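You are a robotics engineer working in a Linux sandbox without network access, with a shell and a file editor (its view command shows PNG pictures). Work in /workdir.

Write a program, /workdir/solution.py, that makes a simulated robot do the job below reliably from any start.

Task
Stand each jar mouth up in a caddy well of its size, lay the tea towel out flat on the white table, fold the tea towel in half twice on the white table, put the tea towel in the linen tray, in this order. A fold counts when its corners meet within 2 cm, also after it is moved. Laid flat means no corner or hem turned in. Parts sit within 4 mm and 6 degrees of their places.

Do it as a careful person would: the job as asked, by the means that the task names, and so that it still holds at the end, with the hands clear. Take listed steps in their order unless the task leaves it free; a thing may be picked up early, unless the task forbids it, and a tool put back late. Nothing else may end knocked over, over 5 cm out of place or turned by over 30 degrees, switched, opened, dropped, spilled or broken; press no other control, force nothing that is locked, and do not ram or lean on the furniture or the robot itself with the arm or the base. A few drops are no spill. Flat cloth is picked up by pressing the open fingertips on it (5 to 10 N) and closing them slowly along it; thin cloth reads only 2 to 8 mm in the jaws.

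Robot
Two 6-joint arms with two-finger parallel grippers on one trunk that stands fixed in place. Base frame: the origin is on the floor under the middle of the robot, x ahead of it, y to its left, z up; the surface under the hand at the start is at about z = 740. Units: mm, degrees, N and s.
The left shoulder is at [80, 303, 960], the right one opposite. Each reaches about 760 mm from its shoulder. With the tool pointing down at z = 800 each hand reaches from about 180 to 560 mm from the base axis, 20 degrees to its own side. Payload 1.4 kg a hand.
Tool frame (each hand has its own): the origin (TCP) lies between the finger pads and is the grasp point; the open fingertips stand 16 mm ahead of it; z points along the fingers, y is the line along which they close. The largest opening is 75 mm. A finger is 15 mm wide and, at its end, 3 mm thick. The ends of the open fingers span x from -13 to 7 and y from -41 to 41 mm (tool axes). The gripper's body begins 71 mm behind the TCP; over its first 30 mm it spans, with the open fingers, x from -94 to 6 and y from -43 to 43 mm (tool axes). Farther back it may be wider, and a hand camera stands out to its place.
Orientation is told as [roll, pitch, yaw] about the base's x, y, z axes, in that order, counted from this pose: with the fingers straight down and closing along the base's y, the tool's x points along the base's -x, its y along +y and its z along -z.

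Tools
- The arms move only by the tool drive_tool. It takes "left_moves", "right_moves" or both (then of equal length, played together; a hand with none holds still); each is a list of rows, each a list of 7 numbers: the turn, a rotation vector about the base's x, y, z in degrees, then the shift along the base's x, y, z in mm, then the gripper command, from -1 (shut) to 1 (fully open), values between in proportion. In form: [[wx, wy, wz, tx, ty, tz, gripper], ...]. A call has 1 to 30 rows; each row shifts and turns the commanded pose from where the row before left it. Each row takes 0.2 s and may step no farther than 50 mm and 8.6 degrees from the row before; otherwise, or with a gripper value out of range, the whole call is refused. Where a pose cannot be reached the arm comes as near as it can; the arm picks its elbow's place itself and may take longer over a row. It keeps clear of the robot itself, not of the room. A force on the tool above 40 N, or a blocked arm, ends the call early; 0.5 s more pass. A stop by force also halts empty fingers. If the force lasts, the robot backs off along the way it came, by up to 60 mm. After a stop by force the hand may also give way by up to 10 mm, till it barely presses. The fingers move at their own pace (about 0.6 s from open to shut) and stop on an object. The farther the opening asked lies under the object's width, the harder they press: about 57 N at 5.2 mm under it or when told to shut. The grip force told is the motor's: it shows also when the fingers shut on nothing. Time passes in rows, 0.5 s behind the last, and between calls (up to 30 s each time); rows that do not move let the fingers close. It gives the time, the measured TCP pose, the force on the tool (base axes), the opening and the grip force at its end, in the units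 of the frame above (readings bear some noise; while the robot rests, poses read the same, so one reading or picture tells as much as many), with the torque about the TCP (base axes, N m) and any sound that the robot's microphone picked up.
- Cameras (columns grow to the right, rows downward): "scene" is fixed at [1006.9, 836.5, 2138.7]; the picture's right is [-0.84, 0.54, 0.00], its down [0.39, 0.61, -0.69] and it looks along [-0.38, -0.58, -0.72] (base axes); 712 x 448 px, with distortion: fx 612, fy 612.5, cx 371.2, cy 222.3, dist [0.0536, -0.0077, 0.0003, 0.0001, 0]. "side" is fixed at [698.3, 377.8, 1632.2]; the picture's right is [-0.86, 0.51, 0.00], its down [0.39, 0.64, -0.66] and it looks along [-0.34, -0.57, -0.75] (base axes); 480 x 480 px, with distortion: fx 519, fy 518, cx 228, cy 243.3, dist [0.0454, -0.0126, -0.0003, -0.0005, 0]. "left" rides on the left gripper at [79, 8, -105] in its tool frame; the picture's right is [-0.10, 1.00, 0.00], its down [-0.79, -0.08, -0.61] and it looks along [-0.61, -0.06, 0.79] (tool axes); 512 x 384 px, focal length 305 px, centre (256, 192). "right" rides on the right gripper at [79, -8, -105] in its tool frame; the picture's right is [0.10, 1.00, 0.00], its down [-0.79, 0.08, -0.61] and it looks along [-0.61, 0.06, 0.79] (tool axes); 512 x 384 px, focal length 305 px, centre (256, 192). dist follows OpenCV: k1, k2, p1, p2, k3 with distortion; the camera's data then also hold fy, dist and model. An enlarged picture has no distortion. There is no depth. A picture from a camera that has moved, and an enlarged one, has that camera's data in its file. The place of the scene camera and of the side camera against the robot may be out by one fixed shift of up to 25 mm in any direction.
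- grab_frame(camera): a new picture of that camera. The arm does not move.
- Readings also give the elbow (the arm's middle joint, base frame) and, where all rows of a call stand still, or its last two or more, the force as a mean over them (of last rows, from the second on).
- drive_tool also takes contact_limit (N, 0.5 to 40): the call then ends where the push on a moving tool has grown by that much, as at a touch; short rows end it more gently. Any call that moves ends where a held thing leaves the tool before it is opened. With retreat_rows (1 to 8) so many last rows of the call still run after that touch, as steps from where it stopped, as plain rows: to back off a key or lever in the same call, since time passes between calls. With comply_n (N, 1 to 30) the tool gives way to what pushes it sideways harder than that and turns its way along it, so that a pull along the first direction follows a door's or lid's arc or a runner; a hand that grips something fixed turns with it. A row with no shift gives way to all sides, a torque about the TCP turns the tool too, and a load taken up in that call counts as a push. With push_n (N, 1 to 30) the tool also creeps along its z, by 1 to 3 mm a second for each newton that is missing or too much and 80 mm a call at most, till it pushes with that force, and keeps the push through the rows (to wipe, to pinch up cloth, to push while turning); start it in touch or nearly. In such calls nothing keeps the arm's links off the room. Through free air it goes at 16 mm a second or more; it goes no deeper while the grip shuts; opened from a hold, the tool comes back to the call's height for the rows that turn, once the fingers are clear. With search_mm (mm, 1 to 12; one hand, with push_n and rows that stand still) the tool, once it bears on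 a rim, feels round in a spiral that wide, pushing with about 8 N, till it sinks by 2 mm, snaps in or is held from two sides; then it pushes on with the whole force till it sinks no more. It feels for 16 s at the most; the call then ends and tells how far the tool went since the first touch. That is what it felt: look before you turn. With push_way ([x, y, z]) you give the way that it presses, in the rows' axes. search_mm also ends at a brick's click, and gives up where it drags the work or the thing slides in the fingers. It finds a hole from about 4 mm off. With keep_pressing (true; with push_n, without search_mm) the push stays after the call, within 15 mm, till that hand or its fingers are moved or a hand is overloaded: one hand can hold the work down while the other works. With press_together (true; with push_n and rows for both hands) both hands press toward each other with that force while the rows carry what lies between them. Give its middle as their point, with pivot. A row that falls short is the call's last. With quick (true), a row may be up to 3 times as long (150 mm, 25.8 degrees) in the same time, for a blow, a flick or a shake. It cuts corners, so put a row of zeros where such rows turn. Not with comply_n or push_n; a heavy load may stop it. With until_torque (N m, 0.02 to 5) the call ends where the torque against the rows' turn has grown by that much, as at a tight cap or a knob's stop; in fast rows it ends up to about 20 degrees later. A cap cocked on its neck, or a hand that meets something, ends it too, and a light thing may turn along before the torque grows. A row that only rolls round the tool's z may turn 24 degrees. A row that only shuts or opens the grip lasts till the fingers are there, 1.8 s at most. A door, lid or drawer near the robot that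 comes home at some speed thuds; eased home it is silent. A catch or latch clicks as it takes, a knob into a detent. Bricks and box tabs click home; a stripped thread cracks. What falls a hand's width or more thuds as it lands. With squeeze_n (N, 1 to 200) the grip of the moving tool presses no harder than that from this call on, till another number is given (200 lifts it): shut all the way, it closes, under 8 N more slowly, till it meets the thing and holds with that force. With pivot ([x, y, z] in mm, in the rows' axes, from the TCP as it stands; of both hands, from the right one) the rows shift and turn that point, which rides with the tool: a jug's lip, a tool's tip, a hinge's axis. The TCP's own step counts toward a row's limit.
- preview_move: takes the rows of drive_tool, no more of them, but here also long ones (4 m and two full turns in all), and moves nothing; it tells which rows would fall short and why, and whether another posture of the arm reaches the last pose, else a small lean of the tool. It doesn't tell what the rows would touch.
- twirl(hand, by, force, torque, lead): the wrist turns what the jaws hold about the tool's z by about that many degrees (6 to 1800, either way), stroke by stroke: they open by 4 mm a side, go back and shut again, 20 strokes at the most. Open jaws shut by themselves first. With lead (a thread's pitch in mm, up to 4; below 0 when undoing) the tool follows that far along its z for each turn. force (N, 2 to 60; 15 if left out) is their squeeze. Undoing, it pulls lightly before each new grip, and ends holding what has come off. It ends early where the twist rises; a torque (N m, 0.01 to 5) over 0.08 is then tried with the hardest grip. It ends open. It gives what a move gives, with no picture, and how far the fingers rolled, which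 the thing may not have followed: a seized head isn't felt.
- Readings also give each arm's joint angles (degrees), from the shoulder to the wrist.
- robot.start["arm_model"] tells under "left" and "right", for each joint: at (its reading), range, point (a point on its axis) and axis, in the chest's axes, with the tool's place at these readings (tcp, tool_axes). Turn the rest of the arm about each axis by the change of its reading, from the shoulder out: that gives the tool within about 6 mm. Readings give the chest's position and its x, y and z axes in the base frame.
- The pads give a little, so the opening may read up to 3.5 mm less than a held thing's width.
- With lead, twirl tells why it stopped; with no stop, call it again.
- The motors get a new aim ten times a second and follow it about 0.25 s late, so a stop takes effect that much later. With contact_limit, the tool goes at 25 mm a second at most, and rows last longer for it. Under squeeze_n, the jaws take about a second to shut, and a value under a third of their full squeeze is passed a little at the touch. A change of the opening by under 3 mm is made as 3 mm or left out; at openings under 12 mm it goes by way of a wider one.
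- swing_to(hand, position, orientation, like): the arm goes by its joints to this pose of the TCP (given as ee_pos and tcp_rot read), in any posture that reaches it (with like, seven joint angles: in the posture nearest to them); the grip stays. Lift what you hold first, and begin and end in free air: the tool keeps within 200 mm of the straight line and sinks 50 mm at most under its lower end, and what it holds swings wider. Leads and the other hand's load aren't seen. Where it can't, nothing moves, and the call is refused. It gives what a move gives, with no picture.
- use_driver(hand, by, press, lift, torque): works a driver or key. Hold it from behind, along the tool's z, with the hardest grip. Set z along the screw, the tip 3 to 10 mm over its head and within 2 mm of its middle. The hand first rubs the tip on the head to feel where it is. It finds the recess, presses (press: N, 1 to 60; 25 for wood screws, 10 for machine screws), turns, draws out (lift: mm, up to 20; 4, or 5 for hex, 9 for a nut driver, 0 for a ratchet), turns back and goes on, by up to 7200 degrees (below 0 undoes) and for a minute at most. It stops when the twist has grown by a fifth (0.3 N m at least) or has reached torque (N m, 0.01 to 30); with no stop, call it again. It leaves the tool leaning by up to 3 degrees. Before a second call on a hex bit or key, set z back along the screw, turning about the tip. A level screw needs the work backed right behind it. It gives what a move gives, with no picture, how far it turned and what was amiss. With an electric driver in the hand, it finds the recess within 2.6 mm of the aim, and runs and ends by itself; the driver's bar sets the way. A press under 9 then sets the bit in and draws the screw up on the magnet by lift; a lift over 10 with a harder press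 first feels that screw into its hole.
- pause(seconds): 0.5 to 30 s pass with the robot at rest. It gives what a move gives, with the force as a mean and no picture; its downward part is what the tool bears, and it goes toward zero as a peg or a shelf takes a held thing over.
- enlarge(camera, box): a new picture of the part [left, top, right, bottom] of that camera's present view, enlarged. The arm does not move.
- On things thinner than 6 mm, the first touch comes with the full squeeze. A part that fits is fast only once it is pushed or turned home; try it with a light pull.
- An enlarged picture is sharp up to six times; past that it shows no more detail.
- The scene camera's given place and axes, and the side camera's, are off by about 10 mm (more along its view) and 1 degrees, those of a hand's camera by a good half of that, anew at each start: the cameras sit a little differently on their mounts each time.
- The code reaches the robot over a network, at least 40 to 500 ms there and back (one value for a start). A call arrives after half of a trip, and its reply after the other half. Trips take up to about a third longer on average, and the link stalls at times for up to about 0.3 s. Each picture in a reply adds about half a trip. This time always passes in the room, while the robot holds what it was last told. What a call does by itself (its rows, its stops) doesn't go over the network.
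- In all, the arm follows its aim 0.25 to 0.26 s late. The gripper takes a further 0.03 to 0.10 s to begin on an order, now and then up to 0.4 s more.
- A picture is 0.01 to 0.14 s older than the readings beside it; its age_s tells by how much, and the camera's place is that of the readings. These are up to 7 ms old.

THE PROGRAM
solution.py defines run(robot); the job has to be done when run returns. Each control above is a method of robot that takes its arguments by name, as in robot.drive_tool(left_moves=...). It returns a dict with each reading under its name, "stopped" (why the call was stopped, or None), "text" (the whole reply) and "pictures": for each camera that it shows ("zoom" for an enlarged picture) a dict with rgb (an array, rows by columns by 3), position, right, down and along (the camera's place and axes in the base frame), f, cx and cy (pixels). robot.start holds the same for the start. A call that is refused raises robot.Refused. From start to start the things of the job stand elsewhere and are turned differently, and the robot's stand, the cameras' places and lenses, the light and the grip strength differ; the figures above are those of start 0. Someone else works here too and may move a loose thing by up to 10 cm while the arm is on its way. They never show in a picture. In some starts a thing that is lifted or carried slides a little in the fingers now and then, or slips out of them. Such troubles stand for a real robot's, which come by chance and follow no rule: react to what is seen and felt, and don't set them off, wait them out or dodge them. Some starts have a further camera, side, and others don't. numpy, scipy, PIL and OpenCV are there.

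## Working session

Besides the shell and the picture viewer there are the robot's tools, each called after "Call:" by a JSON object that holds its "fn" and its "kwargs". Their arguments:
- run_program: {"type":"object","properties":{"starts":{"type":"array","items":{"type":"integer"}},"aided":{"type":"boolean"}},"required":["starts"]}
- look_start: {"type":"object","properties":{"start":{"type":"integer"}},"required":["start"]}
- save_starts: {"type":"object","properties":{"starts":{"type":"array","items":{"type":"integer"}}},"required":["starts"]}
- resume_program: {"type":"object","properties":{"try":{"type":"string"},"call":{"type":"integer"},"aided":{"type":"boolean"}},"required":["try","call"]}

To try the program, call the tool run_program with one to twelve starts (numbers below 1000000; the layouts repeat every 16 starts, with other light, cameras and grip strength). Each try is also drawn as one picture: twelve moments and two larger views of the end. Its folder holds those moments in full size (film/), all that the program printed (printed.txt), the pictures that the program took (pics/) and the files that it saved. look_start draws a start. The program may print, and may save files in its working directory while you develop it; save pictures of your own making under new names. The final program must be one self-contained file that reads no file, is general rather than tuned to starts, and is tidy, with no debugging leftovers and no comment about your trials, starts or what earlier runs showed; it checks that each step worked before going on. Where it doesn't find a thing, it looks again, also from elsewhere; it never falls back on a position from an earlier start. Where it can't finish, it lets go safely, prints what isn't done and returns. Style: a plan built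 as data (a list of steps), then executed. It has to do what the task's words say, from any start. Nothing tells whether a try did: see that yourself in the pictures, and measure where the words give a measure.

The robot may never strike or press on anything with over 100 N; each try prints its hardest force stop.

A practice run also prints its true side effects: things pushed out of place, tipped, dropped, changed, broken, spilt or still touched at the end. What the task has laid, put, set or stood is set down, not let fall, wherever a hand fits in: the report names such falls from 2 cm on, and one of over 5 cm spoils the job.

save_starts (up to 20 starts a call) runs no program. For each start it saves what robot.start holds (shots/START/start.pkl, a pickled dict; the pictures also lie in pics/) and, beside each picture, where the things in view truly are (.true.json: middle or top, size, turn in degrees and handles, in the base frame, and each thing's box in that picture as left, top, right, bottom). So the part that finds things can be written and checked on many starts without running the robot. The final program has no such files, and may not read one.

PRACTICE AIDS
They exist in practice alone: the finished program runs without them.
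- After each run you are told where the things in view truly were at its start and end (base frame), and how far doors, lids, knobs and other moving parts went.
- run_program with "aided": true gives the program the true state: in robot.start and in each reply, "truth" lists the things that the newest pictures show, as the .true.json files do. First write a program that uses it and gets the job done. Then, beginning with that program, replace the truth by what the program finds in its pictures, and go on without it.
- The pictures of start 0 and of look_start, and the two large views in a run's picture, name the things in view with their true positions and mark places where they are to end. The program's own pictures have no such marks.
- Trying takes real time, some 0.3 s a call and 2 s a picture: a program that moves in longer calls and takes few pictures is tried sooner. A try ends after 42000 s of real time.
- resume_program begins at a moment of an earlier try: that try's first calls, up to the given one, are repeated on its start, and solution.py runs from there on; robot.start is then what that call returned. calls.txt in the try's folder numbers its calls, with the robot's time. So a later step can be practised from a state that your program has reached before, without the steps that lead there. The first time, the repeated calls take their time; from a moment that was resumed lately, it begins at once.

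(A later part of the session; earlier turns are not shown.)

```bash
cd /workdir; cat src/72_towel_haul.py
```

```text
# ------------------------------------------------------------------------------- hauling the towel

HOVER, NEAR, LOOSE_HOLD = 70.0, 20.0, 20.0
HAND_ANGLES = [np.arange(-75, 76, 15) * DEG, np.arange(-70, 91, 10) * DEG, np.arange(-60, 61, 15) * DEG]
SUBSTEPS, TOP = 6, 4


@dataclass
class Pinch:
    """How the fingers take up cloth and put it down.

    They come down this far open, with their middle `lead` outward of the point at which they meet,
    which lies `depth` inside the cloth. They press with `force`, the outer finger lower by the angle
    `cant`, and stay open by `bulk` at least when they have caught enough. `strictness` tells how much
    the direction in which they close matters, `firmness` how much their slant does and `within` how
    much the place does. They draw the cloth over the table by `drag` and let go at the height `drop`,
    opening as far as at first or to `parting`.
    """
    opening: float
    lead: float
    strictness: float
    within: float
    drop: float
    depth: float = 35.0
    drag: float = 70.0
    force: float = 4.0
    bulk: float = 1.4
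    cant: float = 0.0
    firmness: float = 1.0
    parting: float | None = None


CORNER_PINCH = Pinch(opening=54, lead=27, strictness=3, within=6, drop=28, cant=2.5 * DEG)
TOP_LAYER_PINCH = Pinch(opening=42, lead=0, strictness=3, within=4, drop=25)
MIDDLE_PINCH = Pinch(opening=48, lead=0, strictness=6, within=2.5, drop=13, drag=120, force=7)
DOUBLE_CORNER_PINCH = Pinch(opening=64, lead=32, strictness=6, within=3, drop=20, force=6, bulk=1, cant=3.2 * DEG, firmness=5)
CREASE_PINCH = Pinch(opening=72, lead=0, strictness=12, within=2.5, drop=10, drag=140, force=8, cant=-3 * DEG)
HOOK = Pinch(opening=46, lead=0, strictness=12, within=1.5, drop=14, cant=58 * DEG, firmness=15, parting=14)
RESTING_TOUCH = Pinch(opening=14, lead=0, strictness=0.1, within=15, drop=0, force=2)
WIDE_TOUCH = Pinch(opening=70, lead=0, strictness=30, within=8, drop=0, force=5, firmness=30)
NUDGE = Pinch(opening=37, lead=0, strictness=40, within=2.5, drop=0, force=12, firmness=30)
SCOOP = Pinch(opening=40, lead=0, strictness=12, within=5, drop=16, force=2, cant=58 * DEG, firmness=15, parting=22)


@dataclass
class Pull:
    """What one hand does with the towel.

    The fingers meet at the first point of the track, let go at its last point and then move on by
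    `sweep`. `outward` is the heading of the line of the fingers that is wanted at each point, and
    `flips` are the ways round that the hand may be. By `mark` its camera checks the first point.
    """
    arm: Arm
    kind: Pinch
    track: np.ndarray
    outward: np.ndarray
    sweep: np.ndarray
    mark: Patch | None = None
    flips: tuple = (0.0, np.pi)
    tilt: np.ndarray | float = 0.0
    roll: np.ndarray | float = 0.0

    def attitude(self, outward, tilt, roll, flip, twist, lean, cant):
        wanted = turn_about(2, outward + np.pi / 2 + twist) @ turn_about(0, self.kind.cant + tilt) @ turn_about(2, flip + roll)
        return wanted @ turn_about(0, cant) @ attitude(0, lean)


def cheapest_sequence(costs, axes, weight):
    """The cheapest way through one grid of costs after the other; steps cost their square.

    It never moves along the first axis. Returns the cost and the values of the axes on the way.
    """
    totals = [costs[0]]
    for cost in costs[1:]:
        total = totals[-1]
        for index, axis in enumerate(axes[1:], 1):
            steps = weight * (axis[:, None] - axis) ** 2
            total = np.moveaxis((np.moveaxis(total, index, -1)[..., None] + steps).min(axis=-2), -1, index)
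        totals.append(total + cost)
    grid = np.stack(np.meshgrid(*axes, indexing="ij"), axis=-1).reshape(-1, len(axes))
    way = [grid[totals[-1].argmin()]]
    for total in totals[-2::-1]:
        steps = np.where(grid[:, 0] == way[0][0], weight * norm(grid - way[0]) ** 2, np.inf)
        way.insert(0, grid[(total.ravel() + steps).argmin()])
    return totals[-1].min(), np.array(way)


class Haul:
    """One or two hands pinch the towel, take it along their tracks and let go of it.

    A hand's path has a station every SUBSTEPS: over the first point of its track, at each point,
    at the end of the sweep and over that.
    """

    def __init__(self, station, *pulls):
        self.station, self.rig, self.room = station, station.rig, station.room
        self.pulls, self.arms = {pull.arm: pull for pull in pulls}, [pull.arm for pull in pulls]
        self.paths, costs = {}, {}
        for pull in pulls * len(pulls):
            costs[pull.arm], self.paths[pull.arm] = self.steer(pull)
            self.cost = sum(costs.values())
            if self.cost > 1e3 or len(self.paths) == len(pulls) and self.mutual_gap > 20:
                return
        self.cost += 1e3 * (self.mutual_gap < 8)

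    def gap(self, arm, joints, other, index):
        return gap_between(arm, joints, other, self.paths[other][index], [self.pulls[a].kind.opening for a in (arm, other)])

    @property
    def mutual_gap(self):
        arm, other = self.arms[0], self.arms[-1]
        return np.inf if arm is other else self.gap(arm, self.paths[arm], other, slice(None)).min()

    def steer(self, pull):
        """The cost and the joint path of the best attitudes of a hand along its track."""
        arm, other, kind = pull.arm, self.rig.other(pull.arm), pull.kind
        spot, beyond = pull.track[0] + kind.lead * heading(pull.outward[0]), pull.track[-1] + pull.sweep
        tips = np.vstack([spot + HOVER * UP, spot, pull.track[1:], beyond, beyond + HOVER * UP])
        wanted = np.pad(np.column_stack(np.broadcast_arrays(pull.outward, pull.tilt, pull.roll)), ((1, 2), (0, 0)), mode="edge")
        axes, costs = [np.array(pull.flips), *HAND_ANGLES], []
        flip, twist, lean, cant = np.meshgrid(*axes, indexing="ij")
        for index, tip in enumerate(tips):
            joints = arm.reach_tip(tip, pull.attitude(*wanted[index], flip, twist, lean, cant))
            margin = 6 + 2 * arm.slack(joints) / DEG
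            usable = (margin > 6) & ((index != 1) | (cant == 0))
            for opening in np.linspace(kind.opening, 0, 4 if index == 1 else 1):
                margin[usable] = np.minimum(margin[usable], self.room.clearance(arm, joints[usable], opening) - 4)
            usable &= margin > 0
            if not usable.any():
                return np.inf, None
            if other in self.paths:
                gaps = self.gap(arm, joints[usable], other, index * SUBSTEPS)
                margin[usable] = np.minimum(margin[usable], np.maximum(gaps - 14, (gaps - 14) / 6))
            posture = kind.strictness * twist ** 2 + kind.firmness * (cant ** 2 + 0.3 * lean ** 2)
            posture *= 3 if index in (1, len(tips) - 3) else 0.3
            costs.append(np.where(usable, 3 * np.exp(-np.maximum(margin, -20) / 7) + posture, 1e4))
        cost, angles = cheapest_sequence(costs, axes, 2.0)
        stations = np.arange(len(tips)) * SUBSTEPS
        steps = resample(np.column_stack([tips, wanted, angles]), stations, np.arange(stations[-1] + 1))
        path = arm.reach_tip(steps[:, :3], pull.attitude(*steps[:, 3:].T))
        is_sound = (arm.slack(path).min() > -2.5 * DEG and abs(np.diff(path, axis=0)).max() < 20 * DEG
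                    and self.room.clearance(arm, path, kind.opening).min() > 2)
        return cost + 1e3 * (not is_sound), path

    def posture(self, arm, station, shift=0.0):
        """An arm's posture at a station of its path, with the hand shifted."""
        return arm.shift_tip(self.paths[arm][station * SUBSTEPS - (station < 0)], shift)

    @property
    def turn(self):
        """The angle by which the haul turns the towel."""
        one, *others = self.pulls.values()
        headings = bearing(one.track - others[0].track) if others else one.outward
        return headings[-1] - headings[0]

    @property
    def lay(self):
        """The way in which the haul lays the towel down."""
        track = self.pulls[self.arms[-1]].track
        return unit(at_height(track[-1] - track[-3], 0.0))

    def hover(self, arms):
        for arm in arms:
            arm.opening = self.pulls[arm].kind.opening
            self.station.travel(arm, self.paths[arm][0], rest=2)

    def sight(self, arm):
        """How far the cloth lies beside where a hand expects it, as far as its camera can tell."""
        mark = self.pulls[arm].mark
        if not mark:
            return np.zeros(3)
        view = self.station.look(self.station.cameras[arm.name])
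        findings = [replace(mark, corner=mark.corner + rise * UP).locate(view) for rise in range(-9, 10, 3)]
        match, shift = max(findings, key=lambda finding: finding[0])
        return shift * (match > 0.6)

    def shift(self, arm, shift, first=0):
        self.paths[arm][first:] = arm.shift_tip(self.paths[arm][first:], shift)

    def approach(self, towel):
        station = self.station
        station.park(*[arm for arm in station.arms if arm not in self.arms] or self.arms[1:])
        self.hover(self.arms)
        if any(map(towel.has_moved, station.watch(surroundings(towel.outline, 60)))):
            raise Trouble("the tea towel has been moved")
        for arm in self.arms:
            self.shift(arm, self.sight(arm))

    def press(self, arms, force):
        """Presses open fingertips on their spots; those that come down beside them try again."""
        shifts = {arm: np.zeros(3) for arm in arms}
        for attempt in range(4):
            self.rig.follow({arm: straight(arm, arm.joints, self.posture(arm, 1, shift + NEAR * UP))
                             for arm, shift in shifts.items()}, speed=0.4, rest=0)
            self.rig.follow({arm: [self.posture(arm, 1, shift - 3 * UP)] for arm, shift in shifts.items()},
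                            speed=0.15, press=force, rest=2)
            misses = {arm: at_height(arm.tip - arm.tip_at(self.posture(arm, 1)), 0.0) for arm in shifts}
            shifts = {arm: shifts[arm] - 0.8 * miss for arm, miss in misses.items()
                      if norm(miss) > self.pulls[arm].kind.within + attempt}
            if not shifts:
                return

    def shut(self, aims, opening=0.0):
        """Closes jaws at some aims, going on when the gathering cloth is taken for a slip."""
        for _ in range(3):
            with suppress(Slip):
                self.rig.send({arm: [aim] * 2 for arm, aim in aims.items()}, [opening] * 2)
                return

    def clamp(self, arm, posture, share):
        """Shuts a hand that lies on its side, lowering it by a share of its opening towards the lower finger."""
        across = arm.pose[1][:, 1]
        with suppress(Slip):
            self.rig.follow({arm: [arm.shift_tip(posture, -share * arm.opening * np.sign(across[2]) * across)]}, speed=0.15, opening=4.0)
        self.shut({arm: arm.aim})

    def lift(self, arms, height):
        with suppress(Slip):
            self.rig.follow({arm: [arm.shift_tip(arm.joints, height * UP)] for arm in arms}, rest=2)

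    def gather(self, arms, kind):
        """Closes pressed fingers slowly along the cloth, keeping up the push."""
        aims = {}
        for arm in arms:
            tool = arm.pose[1]
            line = at_height(tool[:, 1], 0.0) * (tool[:, 1] @ heading(self.pulls[arm].outward[0]))
            canted = arm.reach_tip(arm.tip, tilted(0.6 * kind.cant * line) @ tool)
            aims[arm] = arm.aim + np.outer(np.linspace(0.3, 1, 5), arm.shift_tip(canted, -kind.lead * line) - arm.joints)
        with suppress(Slip):
            self.rig.send(aims, np.linspace(kind.opening, LOOSE_HOLD, 5))
        for opening in (LOOSE_HOLD, 0.0):
            self.shut({arm: aim[-1] for arm, aim in aims.items()}, opening)

    def pinch(self, arms):
        """Takes up the cloth, trying again and harder where the fingers catch too little."""
        kind = self.pulls[arms[0]].kind
        for attempt in range(4):
            self.press(arms, kind.force + 1.5 * attempt)
            self.gather(arms, kind)
            self.lift(arms, 10)
            arms = [arm for arm in arms if arm.width < kind.bulk]
            if not arms:
                return
            self.rig.follow({arm: [self.posture(arm, 1, NEAR * UP)] for arm in arms}, speed=0.3)
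            self.rig.set_jaws(dict.fromkeys(arms, kind.opening))
        raise Trouble("the fingers do not catch the towel")

    def advance(self, first, last, speed=0.6):
        """Follows a part of the paths; cloth that slips from one hand in the air is still laid down by the other."""
        parts = {arm: path[first:last + 1] for arm, path in self.paths.items()}
        try:
            self.rig.follow(parts, speed, rest=2)
        except Slip:
            reached = first + sum(norm(part - arm.joints) for arm, part in parts.items()).argmin()
            if reached < 2.5 * SUBSTEPS:
                raise
            self.advance(reached, last, speed)

    def span(self, index):
        return norm(np.subtract(*(arm.tip_at(path[index]) for arm, path in self.paths.items())))

    def stretch(self, first, last):
        """Parts the hands along their paths till the cloth holds them back, and keeps them that far apart."""
        one, two = self.arms
        steps = int(np.clip(np.ceil((self.span(last) - self.span(first)) / 35), 1, last - first))
        for index in np.linspace(first, last, steps + 1)[1:].round().astype(int):
            self.advance(index, index, speed=0.3)
            if self.span(index) - norm(one.tip - two.tip) > 22:
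                break
        inward = unit(two.tip - one.tip) * max(self.span(last) - norm(one.tip - two.tip), 0) / 2
        self.shift(one, inward, last)
        self.shift(two, -inward, last)

    def carry(self):
        first, top = 2 * SUBSTEPS, (TOP + 1) * SUBSTEPS
        if len(self.arms) == 2:
            self.advance(first, top)
            first = top + SUBSTEPS
            self.stretch(top, first)
        self.advance(first, -2 * SUBSTEPS - 1)
        self.rig.settle({arm: self.posture(arm, -2) for arm in self.arms}, within=6, tries=1)

    def release(self, arms):
        self.rig.set_jaws({arm: self.pulls[arm].kind.parting or self.pulls[arm].kind.opening for arm in arms})
        self.rig.follow({arm: self.paths[arm][-2 * SUBSTEPS:] for arm in arms}, speed=0.35)

    def rise(self):
        """Takes the fingertips straight up off the cloth."""
        with suppress(Slip):
            self.rig.follow({arm: arm.shift_tip(np.tile(arm.joints, (3, 1)), np.outer([15, 40, HOVER], UP))
                             for arm in self.arms}, speed=0.4)

    def run(self, towel):
        self.approach(towel)
        self.pinch(self.arms)
        self.carry()
        self.release(self.arms)


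class Hooking(Haul):
    """The second hand lifts a corner of the towel, so that the first can put a finger under all layers,
    run it along the edge and shut on it there."""

    def run(self, towel):
        hook, helper = self.arms
        self.approach(towel)
        self.pinch([helper])
        for first, last, speed in ((2, 3, 0.4), (3, 6, 0.2)):
            self.advance(first * SUBSTEPS, last * SUBSTEPS, speed)
            self.rig.settle({hook: self.posture(hook, last)}, within=HOOK.within, tries=3)
        self.clamp(hook, self.posture(hook, 6), 0.3)
        self.rig.follow({helper: self.paths[helper][6 * SUBSTEPS:-2 * SUBSTEPS]}, speed=0.3)
        self.release([helper])
        if hook.width < HOOK.bulk:
            raise Trouble("the finger does not get under the towel")


class Doubling(Haul):
    """Lifts the halved towel by its middle line. A pinch at its open side would take the top layer alone,
    so the first hand hooks it there; the second then pinches the crease."""

    def __init__(self, station, hook, pinch, hooking):
        super().__init__(station, hook, pinch)
        self.hooking, self.cost = hooking, self.cost + hooking.cost

    def gather(self, arms, kind):
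        """The stiff crease is pushed up into an arch, and that is gripped clear of the table."""
        (arm,) = arms
        with suppress(Slip):
            self.rig.send({arm: [arm.aim] * 5}, np.linspace(kind.opening, kind.opening / 2, 5))
        raised = arm.shift_tip(arm.joints, 10 * UP)
        with suppress(Slip):
            self.rig.follow({arm: [(arm.joints + raised) / 2]})
            self.rig.settle({arm: raised}, within=3, tries=3)
        self.shut({arm: arm.aim})

    def run(self, towel):
        hook, helper = self.arms
        self.station.park(helper)
        self.hover([hook])
        self.hooking.shift(hook, self.sight(hook))
        self.hooking.run(towel)
        self.hover([helper])
        self.shift(helper, self.sight(helper))
        self.pinch([helper])
        self.carry()
        self.release([hook])
        self.release([helper])


class Towing(Haul):
    """The hand lies on its side, runs its lower finger over the table under the second crease and draws the towel by that."""

    def run(self, towel):
        (arm,) = self.arms
        self.approach(towel)
        self.press([arm], SCOOP.force)
        self.rig.follow({arm: self.paths[arm][SUBSTEPS:2 * SUBSTEPS + 1]}, speed=0.12, press=SCOOP.force, rest=2, sliding=True)
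        self.clamp(arm, arm.joints, 0.45)
        if arm.width < SCOOP.bulk:
            raise Trouble("the finger does not get under the towel")
        self.advance(3 * SUBSTEPS, -2 * SUBSTEPS - 1, speed=0.4)
        self.rig.settle({arm: self.posture(arm, -2)}, within=4, tries=2)
        self.release([arm])


class Slide(Haul):
    """Fingertips that rest on the towel move all its layers over the table together."""

    def run(self, towel):
        force = self.pulls[self.arms[0]].kind.force
        self.approach(towel)
        self.press(self.arms, force)
        self.rig.follow({arm: path[SUBSTEPS:-2 * SUBSTEPS] for arm, path in self.paths.items()},
                        speed=0.4, press=force, rest=2, sliding=True)
        self.rise()


class Nudge(Haul):
    """One finger pins the layers that stick out, while the other draws the uppermost one towards it."""

    def run(self, towel):
        self.approach(towel)
        self.press(self.arms, NUDGE.force)
        with suppress(Slip):
            self.rig.send({arm: [arm.aim] * 3 for arm in self.arms}, NUDGE.opening - np.linspace(0, 16, 4)[1:])
        self.rise()


@dataclass
class Option:
    """A haul that is not worked out yet, with a rough cost."""
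    cost: float
    pulls: list
    make: Callable = Haul

    def __lt__(self, other):
        return self.cost < other.cost


def best_haul(station, options, enough=5):
    """The best of the first few options that the arms can carry out."""
    found = []
    for option in sorted(options):
        haul = option.make(station, *option.pulls)
        if haul.cost < 1e3:
            found.append((option.cost + haul.cost, haul))
        if len(found) == enough:
            break
    return min(found, key=lambda pair: pair[0], default=(0, None))[1]
```

```bash
cd /workdir; cat src/74_towel_steps.py
```

```text
# -------------------------------------------------------------- spreading, folding and putting away

GRIP_INWARD, SLIDE_LAG = 13.0, 7 * DEG
CREASE_ROLL, DRAG_COSTS = 14.0, {70: 0, 30: 4, -70: 22}
TRUE_CORNER, ALIGNED = 7.5, 11.0
HOOK_ABOVE = np.array([25, 21, 18, 16, 15, 15, 14, 10, 7, 5, 5])
HOOK_AHEAD = np.array([13, 13, 10, 8, 8, 8, 8, 10, 14, 18, 18])
HOOK_TILT = np.array([0, 2, 16, 26, 26, 26, 26, 26, 20, 14, 12]) * DEG
HOOK_ROLL = np.array([0, 0, 18, 45, 65, 65, 65, 67, 73, 82, 85]) * DEG


def reach_cost(room, arm, points):
    """Roughly how awkward it is for a hand to work at some points."""
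    radius = norm((points - arm.base)[..., :2])
    free = [room.free_space(at_height(points, z)) - needed for z, needed in ((TABLE_Z + 50, 25), (TRUNK_BOTTOM + 25, 35))]
    return 3 * np.exp(-np.min([*free, (625 - radius) / 3, (radius - 190) / 2], axis=0).clip(min=-200) / 15)


def working_cost(room, arms, points):
    """Roughly how awkward it is for one or two hands to work at their points at the same time."""
    cost = sum(reach_cost(room, arm, spots) for arm, spots in zip(arms, points))
    if len(arms) == 2:
        forearms = ([(spots + share * (arm.base - spots))[..., :2] for share in (0, 0.22, 0.45)]
                    for arm, spots in zip(arms, points))
        cost += 3 * np.exp((140 - np.min([norm(a - b) for a, b in itertools.product(*forearms)], axis=0)) / 35)
        line, middle = points[0] - points[1], (points[0] + points[1]) / 2
        best_line = np.pi / 2 - 0.7 * bearing(middle)
        cost += (wrap(bearing(line) - best_line, np.pi) * 600 / (norm(line) + 1)) ** 2
    return cost


def hook_cost(arm, point, inward):
    """How awkward it is for a hand to lie on its side at a point, with its fingers pointing `inward`."""
    spoke = (point - arm.base)[..., :2]
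    beyond = np.minimum(abs(norm(spoke) - 455) - 160, 200)
    return (wrap(arm.side * (bearing(spoke) - bearing(inward)) - 66 * DEG) / (12 * DEG)) ** 2 + 4 * np.exp(beyond / 25)


def far_cost(arm, point, line, reach):
    """How awkward it is to pinch along a line beyond `reach`, where the hand has to lean, which it can only across that line."""
    spoke = at_height(point - arm.base, 0.0)
    return 3 * np.exp(np.minimum(norm(spoke) - reach - 100 * norm(np.cross(unit(spoke), unit(line))), 200) / 25)


def crowding_cost(gaps):
    """How awkward it is for the towel to lie with such gaps between its outline and all else."""
    return 3 * np.exp((12.0 - gaps.min(axis=-1).astype(float)) / 15)


def best_places(room, outline, facing, cost_of, count=5):
    """Poses (cost, middle, axes) for a shape on the table: clear of all else, and little turned.

    The outline is given in the shape's own axes, which now have the heading `facing`. `cost_of`
    is handed a function that places such points in all poses, and gives the further cost of each.
    """
    middles, axes = table_points(room.table, 20), turn_about(2, np.arange(0, 360, 10) * DEG)
    middles = middles[room.open_table(middles) > 70]

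    def placed(points):
        return middles[:, None, None] + at_height(points, 0.0) @ np.swapaxes(axes, 1, 2)

    grid = Grid(room.table.middle, 800, 5)
    gaps = sample(np.float32(room.open_table(at_height(grid.points, TABLE_Z))), grid.to_cells(placed(outline)), -300)
    costs = crowding_cost(gaps) + 1.5 * wrap(bearing(axes[..., 0]) - facing) ** 2 + cost_of(placed)
    for _ in range(count if len(middles) else 0):
        spot, turn = np.unravel_index(costs.argmin(), costs.shape)
        yield costs[spot, turn], middles[spot], axes[turn]
        costs[np.outer(norm(middles - middles[spot]) < 50, axes[:, :, 0] @ axes[turn, :, 0] > 0.9)] = np.inf


def laying_track(start, end, way, hang, kind):
    """Lifts cloth that hangs this far clear of the table, halts there, then trails it down taut along `way`."""
    heights = [hang + 20, hang - 6, *kind.drop + (hang - kind.drop) * np.array([0.78, 0.45, 0.04, 0])]
    descent = end - np.outer([1, 0.94, 0.6, 0.32, 0.1, 0], (hang + kind.drag) * way) + np.outer(heights, UP)
    rise = np.array([[0, 0], [0.02, 0.12], [0.22, 0.45], [0.58, 0.8], [1, 1]])
    return np.vstack([start + (descent[0] - start) * rise[:, [0, 0, 1]], descent])


def round_shoulder(arm, track):
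    """The track with its rise bent round an arm's shoulder, and the angle by which the arm swivels."""
    ends, track = at_height(track[[0, TOP]] - arm.base, 0.0), track.copy()
    swivels, radii = (np.interp([0.28, 0.62], (0, 1), values) for values in (bearing(ends), norm(ends)))
    track[2:TOP] = at_height(arm.base + heading(swivels) * np.maximum(radii, 390)[:, None], track[2:TOP, 2] + 30)
    return track, np.diff(bearing(ends))[0]


def laying_pulls(arms, kind, grips, outwards, along, track, way, span=None):
    """The pulls that take a held line along a track and turn it across `way`, and a cost for crossed arms and wide turns."""
    track, swivel = round_shoulder(arms[0], track) if len(arms) == 1 else (track, 0.0)
    places, turn = (grips - grips.mean(axis=0)) @ along, swivel + wrap(bearing(left_of(way)) - bearing(along) - swivel)
    parted = places * span / np.ptp(places) if span else places
    turns, is_past_top = np.interp(np.arange(len(track)), [1, TOP], [0, turn]), np.arange(len(track)) > TOP
    line = heading(bearing(along) + turns)
    pulls = [Pull(arm, kind, track + line * np.where(is_past_top, late, early)[:, None], bearing(outward) + turns,
                  (12 if span else 28) * way + 6 * np.sign(late) * line[-1] + 11 * UP)
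             for arm, outward, early, late in zip(arms, outwards, places, parted)]
    twisting = np.exp((abs(turn) - 100 * DEG) / (5 * DEG)) * (len(arms) == 2)
    return pulls, np.exp(5 * (line @ unit(arms[0].base - arms[-1].base)).max()) + twisting


def lays(station, grips, outwards, along, size, kind, span=None, hook=None):
    """Ways to pinch the towel at some points, lift it and lay it on the table with the held line leading.

    The cloth comes to lie left of that line, which runs `along`, and is expected to have this size,
    along the line and across it. With a `span`, two hands pull it taut and part by that much at most.
    `hook` is the number of the hand that lies on its side, if one does.
    """
    room, front, options = station.room, size[1] / 2, []
    hang = np.hypot(size[1], size[0] / 2 * (len(grips) == 1)) - (18 if kind is MIDDLE_PINCH else GRIP_INWARD)
    ahead, behind = max(0.3 * kind.drag, 0), max(0.7 * kind.drag, -60)
    outline = rectangle_outline((front + (ahead + behind) / 2, size[0] / 2), 0, 40, None, 0).points + [(ahead - behind) / 2, 0, 0]

    def cost_of(arms, placed):
        sides = np.linspace(-0.5, 0.5, len(arms)) * (span or np.ptp(grips @ along))
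        stops = [placed([(x, y) for x in (front, -front, front - hang - kind.drag)]) for y in sides]
        cost, ends = working_cost(room, arms, stops).sum(axis=-1), placed([(front - 15, 0), (15 - front, 0)])
        if hook is not None:
            cost += hook_cost(arms[hook], stops[hook], stops[1 - hook] - stops[hook]).mean(axis=-1)
        elif kind is not MIDDLE_PINCH and (size[0] > size[1] or len(arms) == 1):
            cost += 2 * working_cost(room, station.arms, [ends, ends[..., ::-1, :]]).min(axis=-1)
        return cost

    for arms in itertools.permutations(station.arms, len(grips)):
        if hook is not None and arms[hook].side * (grips[hook] - grips[1 - hook])[1] < 0:
            continue
        for placing, middle, axes in best_places(room, outline, bearing(along) - np.pi / 2, partial(cost_of, arms)):
            way = axes[:, 0]
            track = laying_track(grips.mean(axis=0), middle + (front - 18) * way, way, hang, kind)
            pulls, crossing = laying_pulls(arms, kind, grips, outwards, along, track, way, span)
            options.append(Option(working_cost(room, arms, grips) + placing + crossing, pulls))
    return options


def corner_grip(towel, corners, end, along, inward, depth):
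    """Where and towards which side to pinch the end from which a hem runs `along`, and the true corner there, if any."""
    for corner in corners:
        hems = corner.hems[np.argsort(corner.hems @ -along)]
        if norm(corner.corner - end) < 30 and hems[0] @ along > 0.85:
            return at_height(corner.corner + [depth, GRIP_INWARD] @ hems, TABLE_Z), -hems[0], replace(corner, half=48)
    x, y = np.array([along, inward]) @ (towel.points - end).T
    across = y[(abs(x - depth) < 8) & (y > -25)].min(initial=25) + GRIP_INWARD
    return end + across * inward + along * (x[(abs(y - across) < 6) & (x > -25)].min(initial=25) + depth), -along, None


def hem_spreads(station, towel, corners, hem, kind):
    """Ways to hang the towel from the ends of a straight stretch of its outline, and to lay it down."""
    along = unit(hem.end - hem.start)
    grips, outwards, marks = zip(*(corner_grip(towel, corners, end, way * along, left_of(along), kind.depth)
                                   for end, way in ((hem.start, 1), (hem.end, -1))))
    size = (TOWEL_LENGTH, TOWEL_WIDTH) if norm(hem.end - hem.start) > TOWEL_WIDTH + 15 else (TOWEL_WIDTH, TOWEL_LENGTH)
    options = lays(station, np.array(grips), outwards, unit(grips[1] - grips[0]), size, kind, size[0] - 2 * kind.depth + 25)
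    for option in options:
        for pull, mark in zip(option.pulls, marks):
            pull.mark = mark
    return options


def tip_spreads(station, towel, tips):
    """Ways to stretch the towel between two of its tips or, by one tip, to bring it within reach of both hands."""
    kind, outwards = replace(TOP_LAYER_PINCH, strictness=0.5), np.array([towel.outward(tip, 70) for tip in tips])
    grips = tips - kind.depth * outwards
    if len(tips) == 1:
        return lays(station, grips, outwards, left_of(outwards[0]), (TOWEL_WIDTH / 2, TOWEL_LENGTH), kind)
    return [option for order in ([0, 1], [1, 0]) for option in lays(
        station, grips[order], outwards[order], unit(grips[order[1]] - grips[order[0]]),
        (TOWEL_LENGTH + 50, TOWEL_WIDTH), kind, TOWEL_LENGTH + 45)]


def spreads(station, towel, kind, true_corners, shunned, wanted):
    """Lists of ways to open the towel, the most promising first. They take it at the `wanted` points and not at the `shunned` ones."""
    def count(points, ends):
        return sum((norm(points - end) < 75).sum() for end in ends)

    def cost(hem):
        ends = hem.start, hem.end
        return hem.flaw / 8 + 8 * min(count(shunned, [end]) for end in ends) - 12 * count(wanted, ends)

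    hems = [hem for hem in towel.hems() if hem.alignment > 0.28 and 220 < norm(hem.end - hem.start) < 1.05 * TOWEL_LENGTH]
    yield [replace(option, cost=option.cost + cost(hem) + penalty) for hem in hems for drag, penalty in DRAG_COSTS.items()
           for option in hem_spreads(station, towel, true_corners, hem, replace(kind, drag=drag))]
    pairs = sorted(itertools.combinations(towel.tips(), 2), key=lambda pair: -norm(pair[0] - pair[1]))
    for tips in [pair for pair in pairs if not all(count(shunned, [tip]) for tip in pair)][:3] + [[tip] for tip in towel.tips()]:
        yield tip_spreads(station, towel, np.array(tips))


def middle_lines(corners):
    """The shorter middle line of an oblong, either way round: its ends, its direction and the size of the half."""
    sides = side_lengths(corners)
    for side in np.argsort(sides)[:2]:
        first, second, third, fourth = np.roll(corners, -side, axis=0)
        ends = np.array([first + fourth, second + third]) / 2
        yield ends, unit(ends[1] - ends[0]), (sides[side], sides[side - 1] / 2)


def halvings(station, oblong):
    """Ways to halve the flat towel: lifted by its middle line and pulled taut, it hangs and lies down folded."""
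    options = []
    for ends, along, size in middle_lines(oblong.corners):
        inwards, across = np.array([along, -along]), left_of(along)
        for option in lays(station, ends + 18 * inwards, [across] * 2, along, size, MIDDLE_PINCH, size[0] - 14):
            for pull, end, inward in zip(option.pulls, ends, inwards):
                pull.mark = Patch(at_height(end - 5 * CHECK * across, CLOTH_Z), np.array([across, inward]), oblong.pale, (5 * CHECK, 26))
            options.append(option)
    return options


def hook_pull(pull, pinch):
    """A pull made over for a hook. The crease forms ahead of it, and the other hand has cloth gathered in its jaws."""
    line = unit(at_height(pull.track - pinch.track, 0.0))
    ahead = left_of(line) * np.sign(left_of(line[-1]) @ pull.sweep)
    track = pull.track + np.outer(HOOK_ABOVE, UP) + HOOK_AHEAD[:, None] * ahead
    track[:2, 2] = TABLE_Z + np.array([27, 35])
    sense = np.sign(left_of(line[-1]) @ ahead[-1])
    return Pull(pull.arm, HOOK, track, np.unwrap(bearing(line)), 45 * line[-1] + 14 * UP, tilt=HOOK_TILT, roll=-sense * HOOK_ROLL)


def hooking_pulls(hook, helper):
    """The pulls that bring a hook to the start of its own, from the corner that its mark counts from."""
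    corner, (along, inward) = at_height(hook.mark.corner, TABLE_Z), hook.mark.hems
    axes, entry = np.array([along, inward, UP]), (corner - hook.track[0]) @ along + 70
    plough = [*[(entry, -80, 30)] * 2, (entry, -72, 3), (entry, 10, 3), (0.6 * entry, 6, 2), (0, 0, 0), (0, 0, 0)]
    peel = [(15, 52, 0), (15, 48, 12), *[(23, 30, 55)] * 3, (21, 30, 45), (17, 36, DOUBLE_CORNER_PINCH.drop)]
    outward = np.full(len(peel), bearing(-inward))
    return [Pull(hook.arm, HOOK, hook.track[0] + plough @ axes, outward, 0 * UP, flips=hook.flips),
            Pull(helper, DOUBLE_CORNER_PINCH, corner + peel @ axes, outward, 12 * UP - 10 * along, replace(hook.mark, spot=(26, 26)))]


def doublings(station, oblong):
    """Ways to fold the halved towel again by its middle line, laying it away from the robot with the hook's camera behind."""
    ends, along, size = max(middle_lines(oblong.corners), key=lambda line: -left_of(line[1])[0])
    order, near, options, hooking = np.argsort(ends @ oblong.creases[0]), left_of(along), [], None
    edge, inward = ends[order[0]], unit(ends[order[1]] - ends[order[0]])
    mark = Patch(at_height(edge + 4 * CHECK * near, CLOTH_Z + 3), np.array([-near, inward]), oblong.pale, (4 * CHECK, 26))
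    grips = ends + np.outer(np.array([28, 42])[order] * [1, -1], along) + CREASE_ROLL * near
    for drag, penalty in ((CREASE_PINCH.drag, 0), (70, 8)):
        for option in lays(station, grips, [near] * 2, along, size, replace(CREASE_PINCH, drag=drag), size[0] - 48, order[0]):
            pinch = replace(option.pulls[order[1]], mark=replace(mark, spot=(4 * CHECK, 140)))
            hook = replace(hook_pull(option.pulls[order[0]], pinch), mark=mark, flips=(np.pi * (near @ left_of(inward) < 0),))
            hooking = hooking or Hooking(station, *hooking_pulls(hook, pinch.arm))
            if hooking.cost > 1e3:
                return []
            options.append(Option(option.cost + penalty, [hook, pinch, hooking], Doubling))
    return options


def nudges(station, ledge, layers):
    """Ways to draw the uppermost of some layers out over a ledge."""
    top, pin = ledge.top, min(ledge.width - 5, 26)
    spot = top.corner + [NUDGE.opening / 2 + 1.5 - pin, ledge.place] @ top.hems - layers * LAYER / 2 * UP
    pull = partial(Pull, kind=replace(NUDGE, cant=1.5 * DEG * layers), track=np.array([spot] * 2), sweep=10 * UP,
                   outward=np.full(2, bearing(-top.hems[0])), mark=replace(top, spot=(45, 45), half=42))
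    return [Option(reach_cost(station.room, arm, spot), [pull(arm)], Nudge) for arm in station.arms]


def towings(station, oblong):
    """Ways to tow the folded towel over a long side of the tray and into it, by the middle of its second crease."""
    tray, front = station.room.tray, oblong.creases[-1]
    edge = at_height(oblong.middle + oblong.half[0] * front, station.room.floor(oblong.middle))
    way = tray.axes[:, 1] * np.sign(tray.axes[:, 1] @ (tray.middle - oblong.middle + 100 * front))
    start, end = edge - 35 * front, at_height(tray.middle, TRAY_FLOOR) + (oblong.half[0] - 12) * way
    curve = CubicHermiteSpline([0, 1], [start, end], norm(end - start) * np.array([front, way]))
    shares = [0, 0, 0.07, 0.15, 0.3, 0.47, 0.64, 0.79, 0.91, 1]
    track = curve(shares) + np.outer([19, 19, 24, 38, 47, 47, 46, 40, 30, SCOOP.drop], UP)
    track[0] += 40 * front
    headings, tilts = np.unwrap(bearing(curve(shares, 1))), np.array([0, 0, 0, 0, -3, -8, -14, -20, -26, -30]) * DEG
    return [Option(reach_cost(station.room, arm, track).max(), [Pull(arm, SCOOP, track, headings, 8 * way + 14 * UP, tilt=tilts)], Towing)
            for arm in station.arms if np.ptp(headings) < 50 * DEG]


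def halving_cost(station, placed):
    """How awkward it is to halve the flat towel."""
    spots = [placed([(x, 0)]) for x in (TOWEL_WIDTH / 2 - 20, 20 - TOWEL_WIDTH / 2)]
    return 2 * np.min([working_cost(station.room, arms, spots).sum(axis=-1) for arms in itertools.permutations(station.arms)], axis=0)


def towing_cost(station, placed):
    """How crooked the way into the tray is for the folded towel."""
    tray, middle, edge = station.room.tray, placed([(0, 0)])[..., 0, :], placed([(TOWEL_WIDTH / 4, 0)])[..., 0, :]
    onward = bearing(tray.middle - edge)
    return 25 * (wrap(onward - bearing(edge - middle)) ** 2 + wrap(onward - bearing(tray.axes[:, 1]), np.pi) ** 2)


def doubling_cost(offset, station, placed):
    """How awkward it is to fold the halved towel, whose upper layer lies off by `offset` along its own y.

    The fold shifts that layer towards the robot at the far corner, so it had best lie off the other way.
    """
    costs = []
    for hook, helper in itertools.permutations(station.arms):
        spots = [(-70, 0), (55, 0), (55, 100), (-45, 140), (-110, 70), (-200, 80), (-200, -40), (-290, 80), (-290, -40)]
        edge, crease, beside, corner, entry, *hand = np.moveaxis(placed(spots * np.array([1, -hook.side])), -2, 0)
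        inward, room_for_hand = crease - edge, station.room.free_space(at_height(hand, TABLE_Z + 75)).min(axis=0)
        costs.append(sum(hook_cost(hook, point, inward) / 2 for point in (edge, entry))
                     + far_cost(helper, crease, beside - crease, 545) + far_cost(helper, corner, inward, 510)
                     + sum(reach_cost(station.room, helper, point) for point in (crease, corner)) + 3 * np.exp((30 - room_for_hand) / 20))
    return np.min(costs, axis=0) + 1.2 * (abs(offset) + np.diff(placed([(0, offset), (0, 0)]), axis=-2)[..., 0, 0])


def resting_pulls(station, oblong, middles, turns):
    """Pulls that move the towel along with some middles and turns.

    One hand does it for four layers, which turn less than it does. A single layer is kept taut by its diagonal.
    """
    facing, half = bearing(oblong.axes[:, 0]), oblong.half - 25
    if len(oblong.creases) == 2:
        yield from ([Pull(arm, WIDE_TOUCH, middles, facing + np.pi / 2 + 1.15 * turns, 10 * UP)] for arm in station.arms)
        return
    for angle in np.arange(0, 360, 15) * DEG if len(oblong.creases) else bearing(square([-1, 1]) * half).ravel():
        radius, headings = (half / (abs(heading(angle)[:2]) + 1e-6)).min(), facing + angle + turns
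        spokes = heading(headings) * (radius + 5 * np.sign(np.arange(len(turns))))[:, None]
        yield [Pull(arm, RESTING_TOUCH, track, (headings + headings.mean() + np.pi) / 2, 10 * UP)
               for arm, track in zip(station.arms, [middles + spokes, middles - spokes])]


def better_places(station, oblong, ways, cost_of, gain):
    """Up to two poses (cost, middle, axes) in which the towel lies better for one of the `ways`, by `gain` at least."""
    def haul_cost(moved):
        haul = best_haul(station, sorted(ways(station, moved))[:8], enough=2)
        return haul.cost / 2 if haul else np.inf

    def placed(points):
        return oblong.middle + at_height(points, 0.0) @ oblong.axes.T

    outline, places, present = rectangle_outline(oblong.half, 0, 40, None, 0).points, [], haul_cost(oblong)
    limit = cost_of(station, placed) + min(crowding_cost(station.room.open_table(placed(outline))), 10) + present - gain
    for cost, *pose in best_places(station.room, outline, bearing(oblong.axes[:, 0]), partial(cost_of, station), 30):
        if cost + min(present, 10) > limit or len(places) == 2:
            break
        cost += haul_cost(oblong.moved(*pose))
        places += [(cost, *pose)] * int(cost < limit)
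    return places


def slides(station, oblong, places, part):
    """Ways to slide and turn the towel to one of some places, or a part of the way there."""
    room, options, shares = station.room, [], np.linspace(0, 1, 6)
    middle, facing, outline = oblong.middle, bearing(oblong.axes[:, 0]), rectangle_outline(oblong.half, 0, 40, None, 0).points
    for placing, goal, goal_axes in places:
        turn = np.clip(part * wrap(bearing(goal_axes[:, 0]) - facing), -95 * DEG, 95 * DEG)
        turns, middles = shares * (turn + np.clip(turn, -SLIDE_LAG, SLIDE_LAG)), middle + np.outer(part * shares, goal - middle)
        swept = middles[:, None] + outline @ np.swapaxes(turn_about(2, facing + turns), 1, 2)
        placing += 3 * np.exp(-room.open_table(swept).min() / 10)
        for pulls in resting_pulls(station, oblong, middles, turns):
            arms, tracks = [pull.arm for pull in pulls], [pull.track for pull in pulls]
            crossing = np.exp(-5 * unit(tracks[0] - tracks[-1])[:, 1].min())
            options.append(Option(placing + crossing + working_cost(room, arms, tracks).max(), pulls, Slide))
    return sorted(options)[:40]


@dataclass
class Shape:
    """The creases of an oblong, its least and greatest short and long sides, and how ragged it may be."""
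    creases: int
    least: tuple
    most: tuple
    raggedness: float

    def fits(self, towel, slack=0):
        return ((towel.sides + slack > self.least) & (towel.sides - slack < self.most)).all() and towel.raggedness - slack < self.raggedness


FLAT = Shape(0, (296, 374), (325, 404), 17)
HALVED = Shape(1, (175, 295), (205, 328), 20)
QUARTERED = Shape(2, (125, 165), (177, 215), 24)


class TowelWork:
    """The steps with the towel. After each haul it is looked at anew; its `ways` are kept as an Oblong wants them."""

    def __init__(self, station):
        self.station, self.held, self.ways = station, np.zeros((0, 3)), np.zeros((1, 3))
        self.allowed_flaw, self.offset = TRUE_CORNER, 0.0

    @cached_property
    def towel(self):
        return see_towel(self.station, self.station.room.towel)

    @property
    def oblong(self):
        return Oblong(self.towel.corners, self.ways)

    def corners(self):
        """The corners that lie flat on the table, and the places of those that do not; none unless the towel is nearly open."""
        found = single_corners(self.station, self.towel) if FLAT.fits(self.towel, slack=12) else []
        return ([corner for corner, flaw in found if flaw < self.allowed_flaw],
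                np.reshape([corner.corner for corner, flaw in found if flaw >= self.allowed_flaw], (-1, 3)))

    def lies_flat(self):
        if not FLAT.fits(self.towel) or len(self.corners()[0]) < 4:
            return False
        self.ways = unit(sum(corner.pale for corner in self.corners()[0]))[None]
        return True

    def is_folded(self, shape, slack=0):
        return len(self.ways) == shape.creases + 1 and shape.fits(self.towel, slack)

    def haul(self, choices):
        """Carries out the best haul from the first list of ways that has a feasible one; returns it if it goes through."""
        station, towel = self.station, self.towel
        haul = next(filter(None, (best_haul(station, options) for options in choices)), None)
        del self.towel
        if not haul:
            raise Trouble("the tea towel is out of reach")
        repeats = min((norm(self.held - pull.track[0]) < 75).sum() for pull in haul.pulls.values())
        self.held, station.room.towel = np.zeros((0, 3)), table_points(station.room.table)[:, :2]
        try:
            haul.run(towel)
        except Trouble:
            station.let_go()
            return None
        tracks = [pull.track[min(TOP + 2, len(pull.track) - 2):] for pull in haul.pulls.values()]
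        self.held = at_height([track[-1] for track in tracks] * (repeats + 1), TABLE_Z)
        self.ways = self.ways @ turn_about(2, -haul.turn)
        laid = surroundings(np.linspace(tracks[0], tracks[-1], 6), 70)[:, :2]
        station.room.towel = towel.footprint if isinstance(haul, Nudge) else laid
        return haul

    def haul_in_place(self, ways, cost_of, patience):
        """Carries out one of the `ways`, or else a slide, if the towel lies awkwardly for them."""
        station, oblong = self.station, self.oblong
        self.ways, slide = oblong.ways, partial(slides, station, oblong, better_places(station, oblong, ways, cost_of, 3.0 * 1.8 ** patience))
        return self.haul(choice() for choice in (partial(slide, 1), partial(slide, 0.5), partial(ways, station, oblong)))

    def fold(self, ways, cost_of, patience):
        haul = self.haul_in_place(ways, cost_of, patience)
        if haul and not isinstance(haul, Slide):
            self.ways = np.vstack([self.ways, haul.lay])
        return haul

    def align(self, shape):
        """Nudges the top layer of the folded towel till it covers those under it, as long as that helps."""
        station, totals = self.station, []
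        while self.is_folded(shape, slack=18):
            corners = self.oblong.loose_corners(station.room.floor(self.oblong.middle))
            ledges = [ledge for corner in corners for ledge in see_corner(station, corner).ledges()]
            widest = max(ledges, key=lambda ledge: ledge.width)
            totals.append(sum(ledge.width for ledge in ledges))
            options = nudges(station, widest, 2 ** shape.creases)
            if widest.width > ALIGNED and totals[-1] < min(totals[:-2], default=np.inf) - 3 and best_haul(station, options):
                self.haul([options])
            elif self.is_folded(shape) and widest.width < 21:
                self.offset = np.clip(sum(ledge.width * ledge.top.hems[0] for ledge in ledges) @ self.oblong.axes[:, 1], -12, 12)
                return
            else:
                break
        raise Trouble("the corners of the folded tea towel do not meet")

    def spread(self):
        """A towel that lies in a heap with a straight outline is taken by its top layer every other time."""
        is_peeling = False
        for _ in range(12):
            if self.lies_flat():
                return
            true_corners, flawed = self.corners()
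            self.allowed_flaw += 0.5 * FLAT.fits(self.towel)
            is_peeling = not is_peeling and self.towel.area < 0.62 * TOWEL_AREA and self.towel.raggedness < 30
            self.haul(spreads(self.station, self.towel, TOP_LAYER_PINCH if is_peeling else CORNER_PINCH, true_corners, self.held, flawed))
        if not self.lies_flat():
            raise Trouble("the tea towel does not come to lie flat")

    def halve(self):
        for attempt in range(5):
            if self.lies_flat():
                self.fold(halvings, halving_cost, attempt)
        self.align(HALVED)

    def quarter(self):
        for attempt in range(6):
            if self.is_folded(HALVED, slack=18) and not self.fold(doublings, partial(doubling_cost, self.offset), attempt):
                self.align(HALVED)
        self.align(QUARTERED)

    def stow(self):
        station, room = self.station, self.station.room
        for attempt in range(9):
            locate_tray(station, station.overlook(station.arms, room.tray.middle + square_steps(240, 60)))
            if not self.is_folded(QUARTERED, slack=18):
                raise Trouble("the folds have come apart")
            if room.tray.outside(self.towel.outline).max() < 0:
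                self.align(QUARTERED)
                return
            self.haul_in_place(towings, towing_cost, attempt)
        raise Trouble("the tea towel does not lie within the tray")
```

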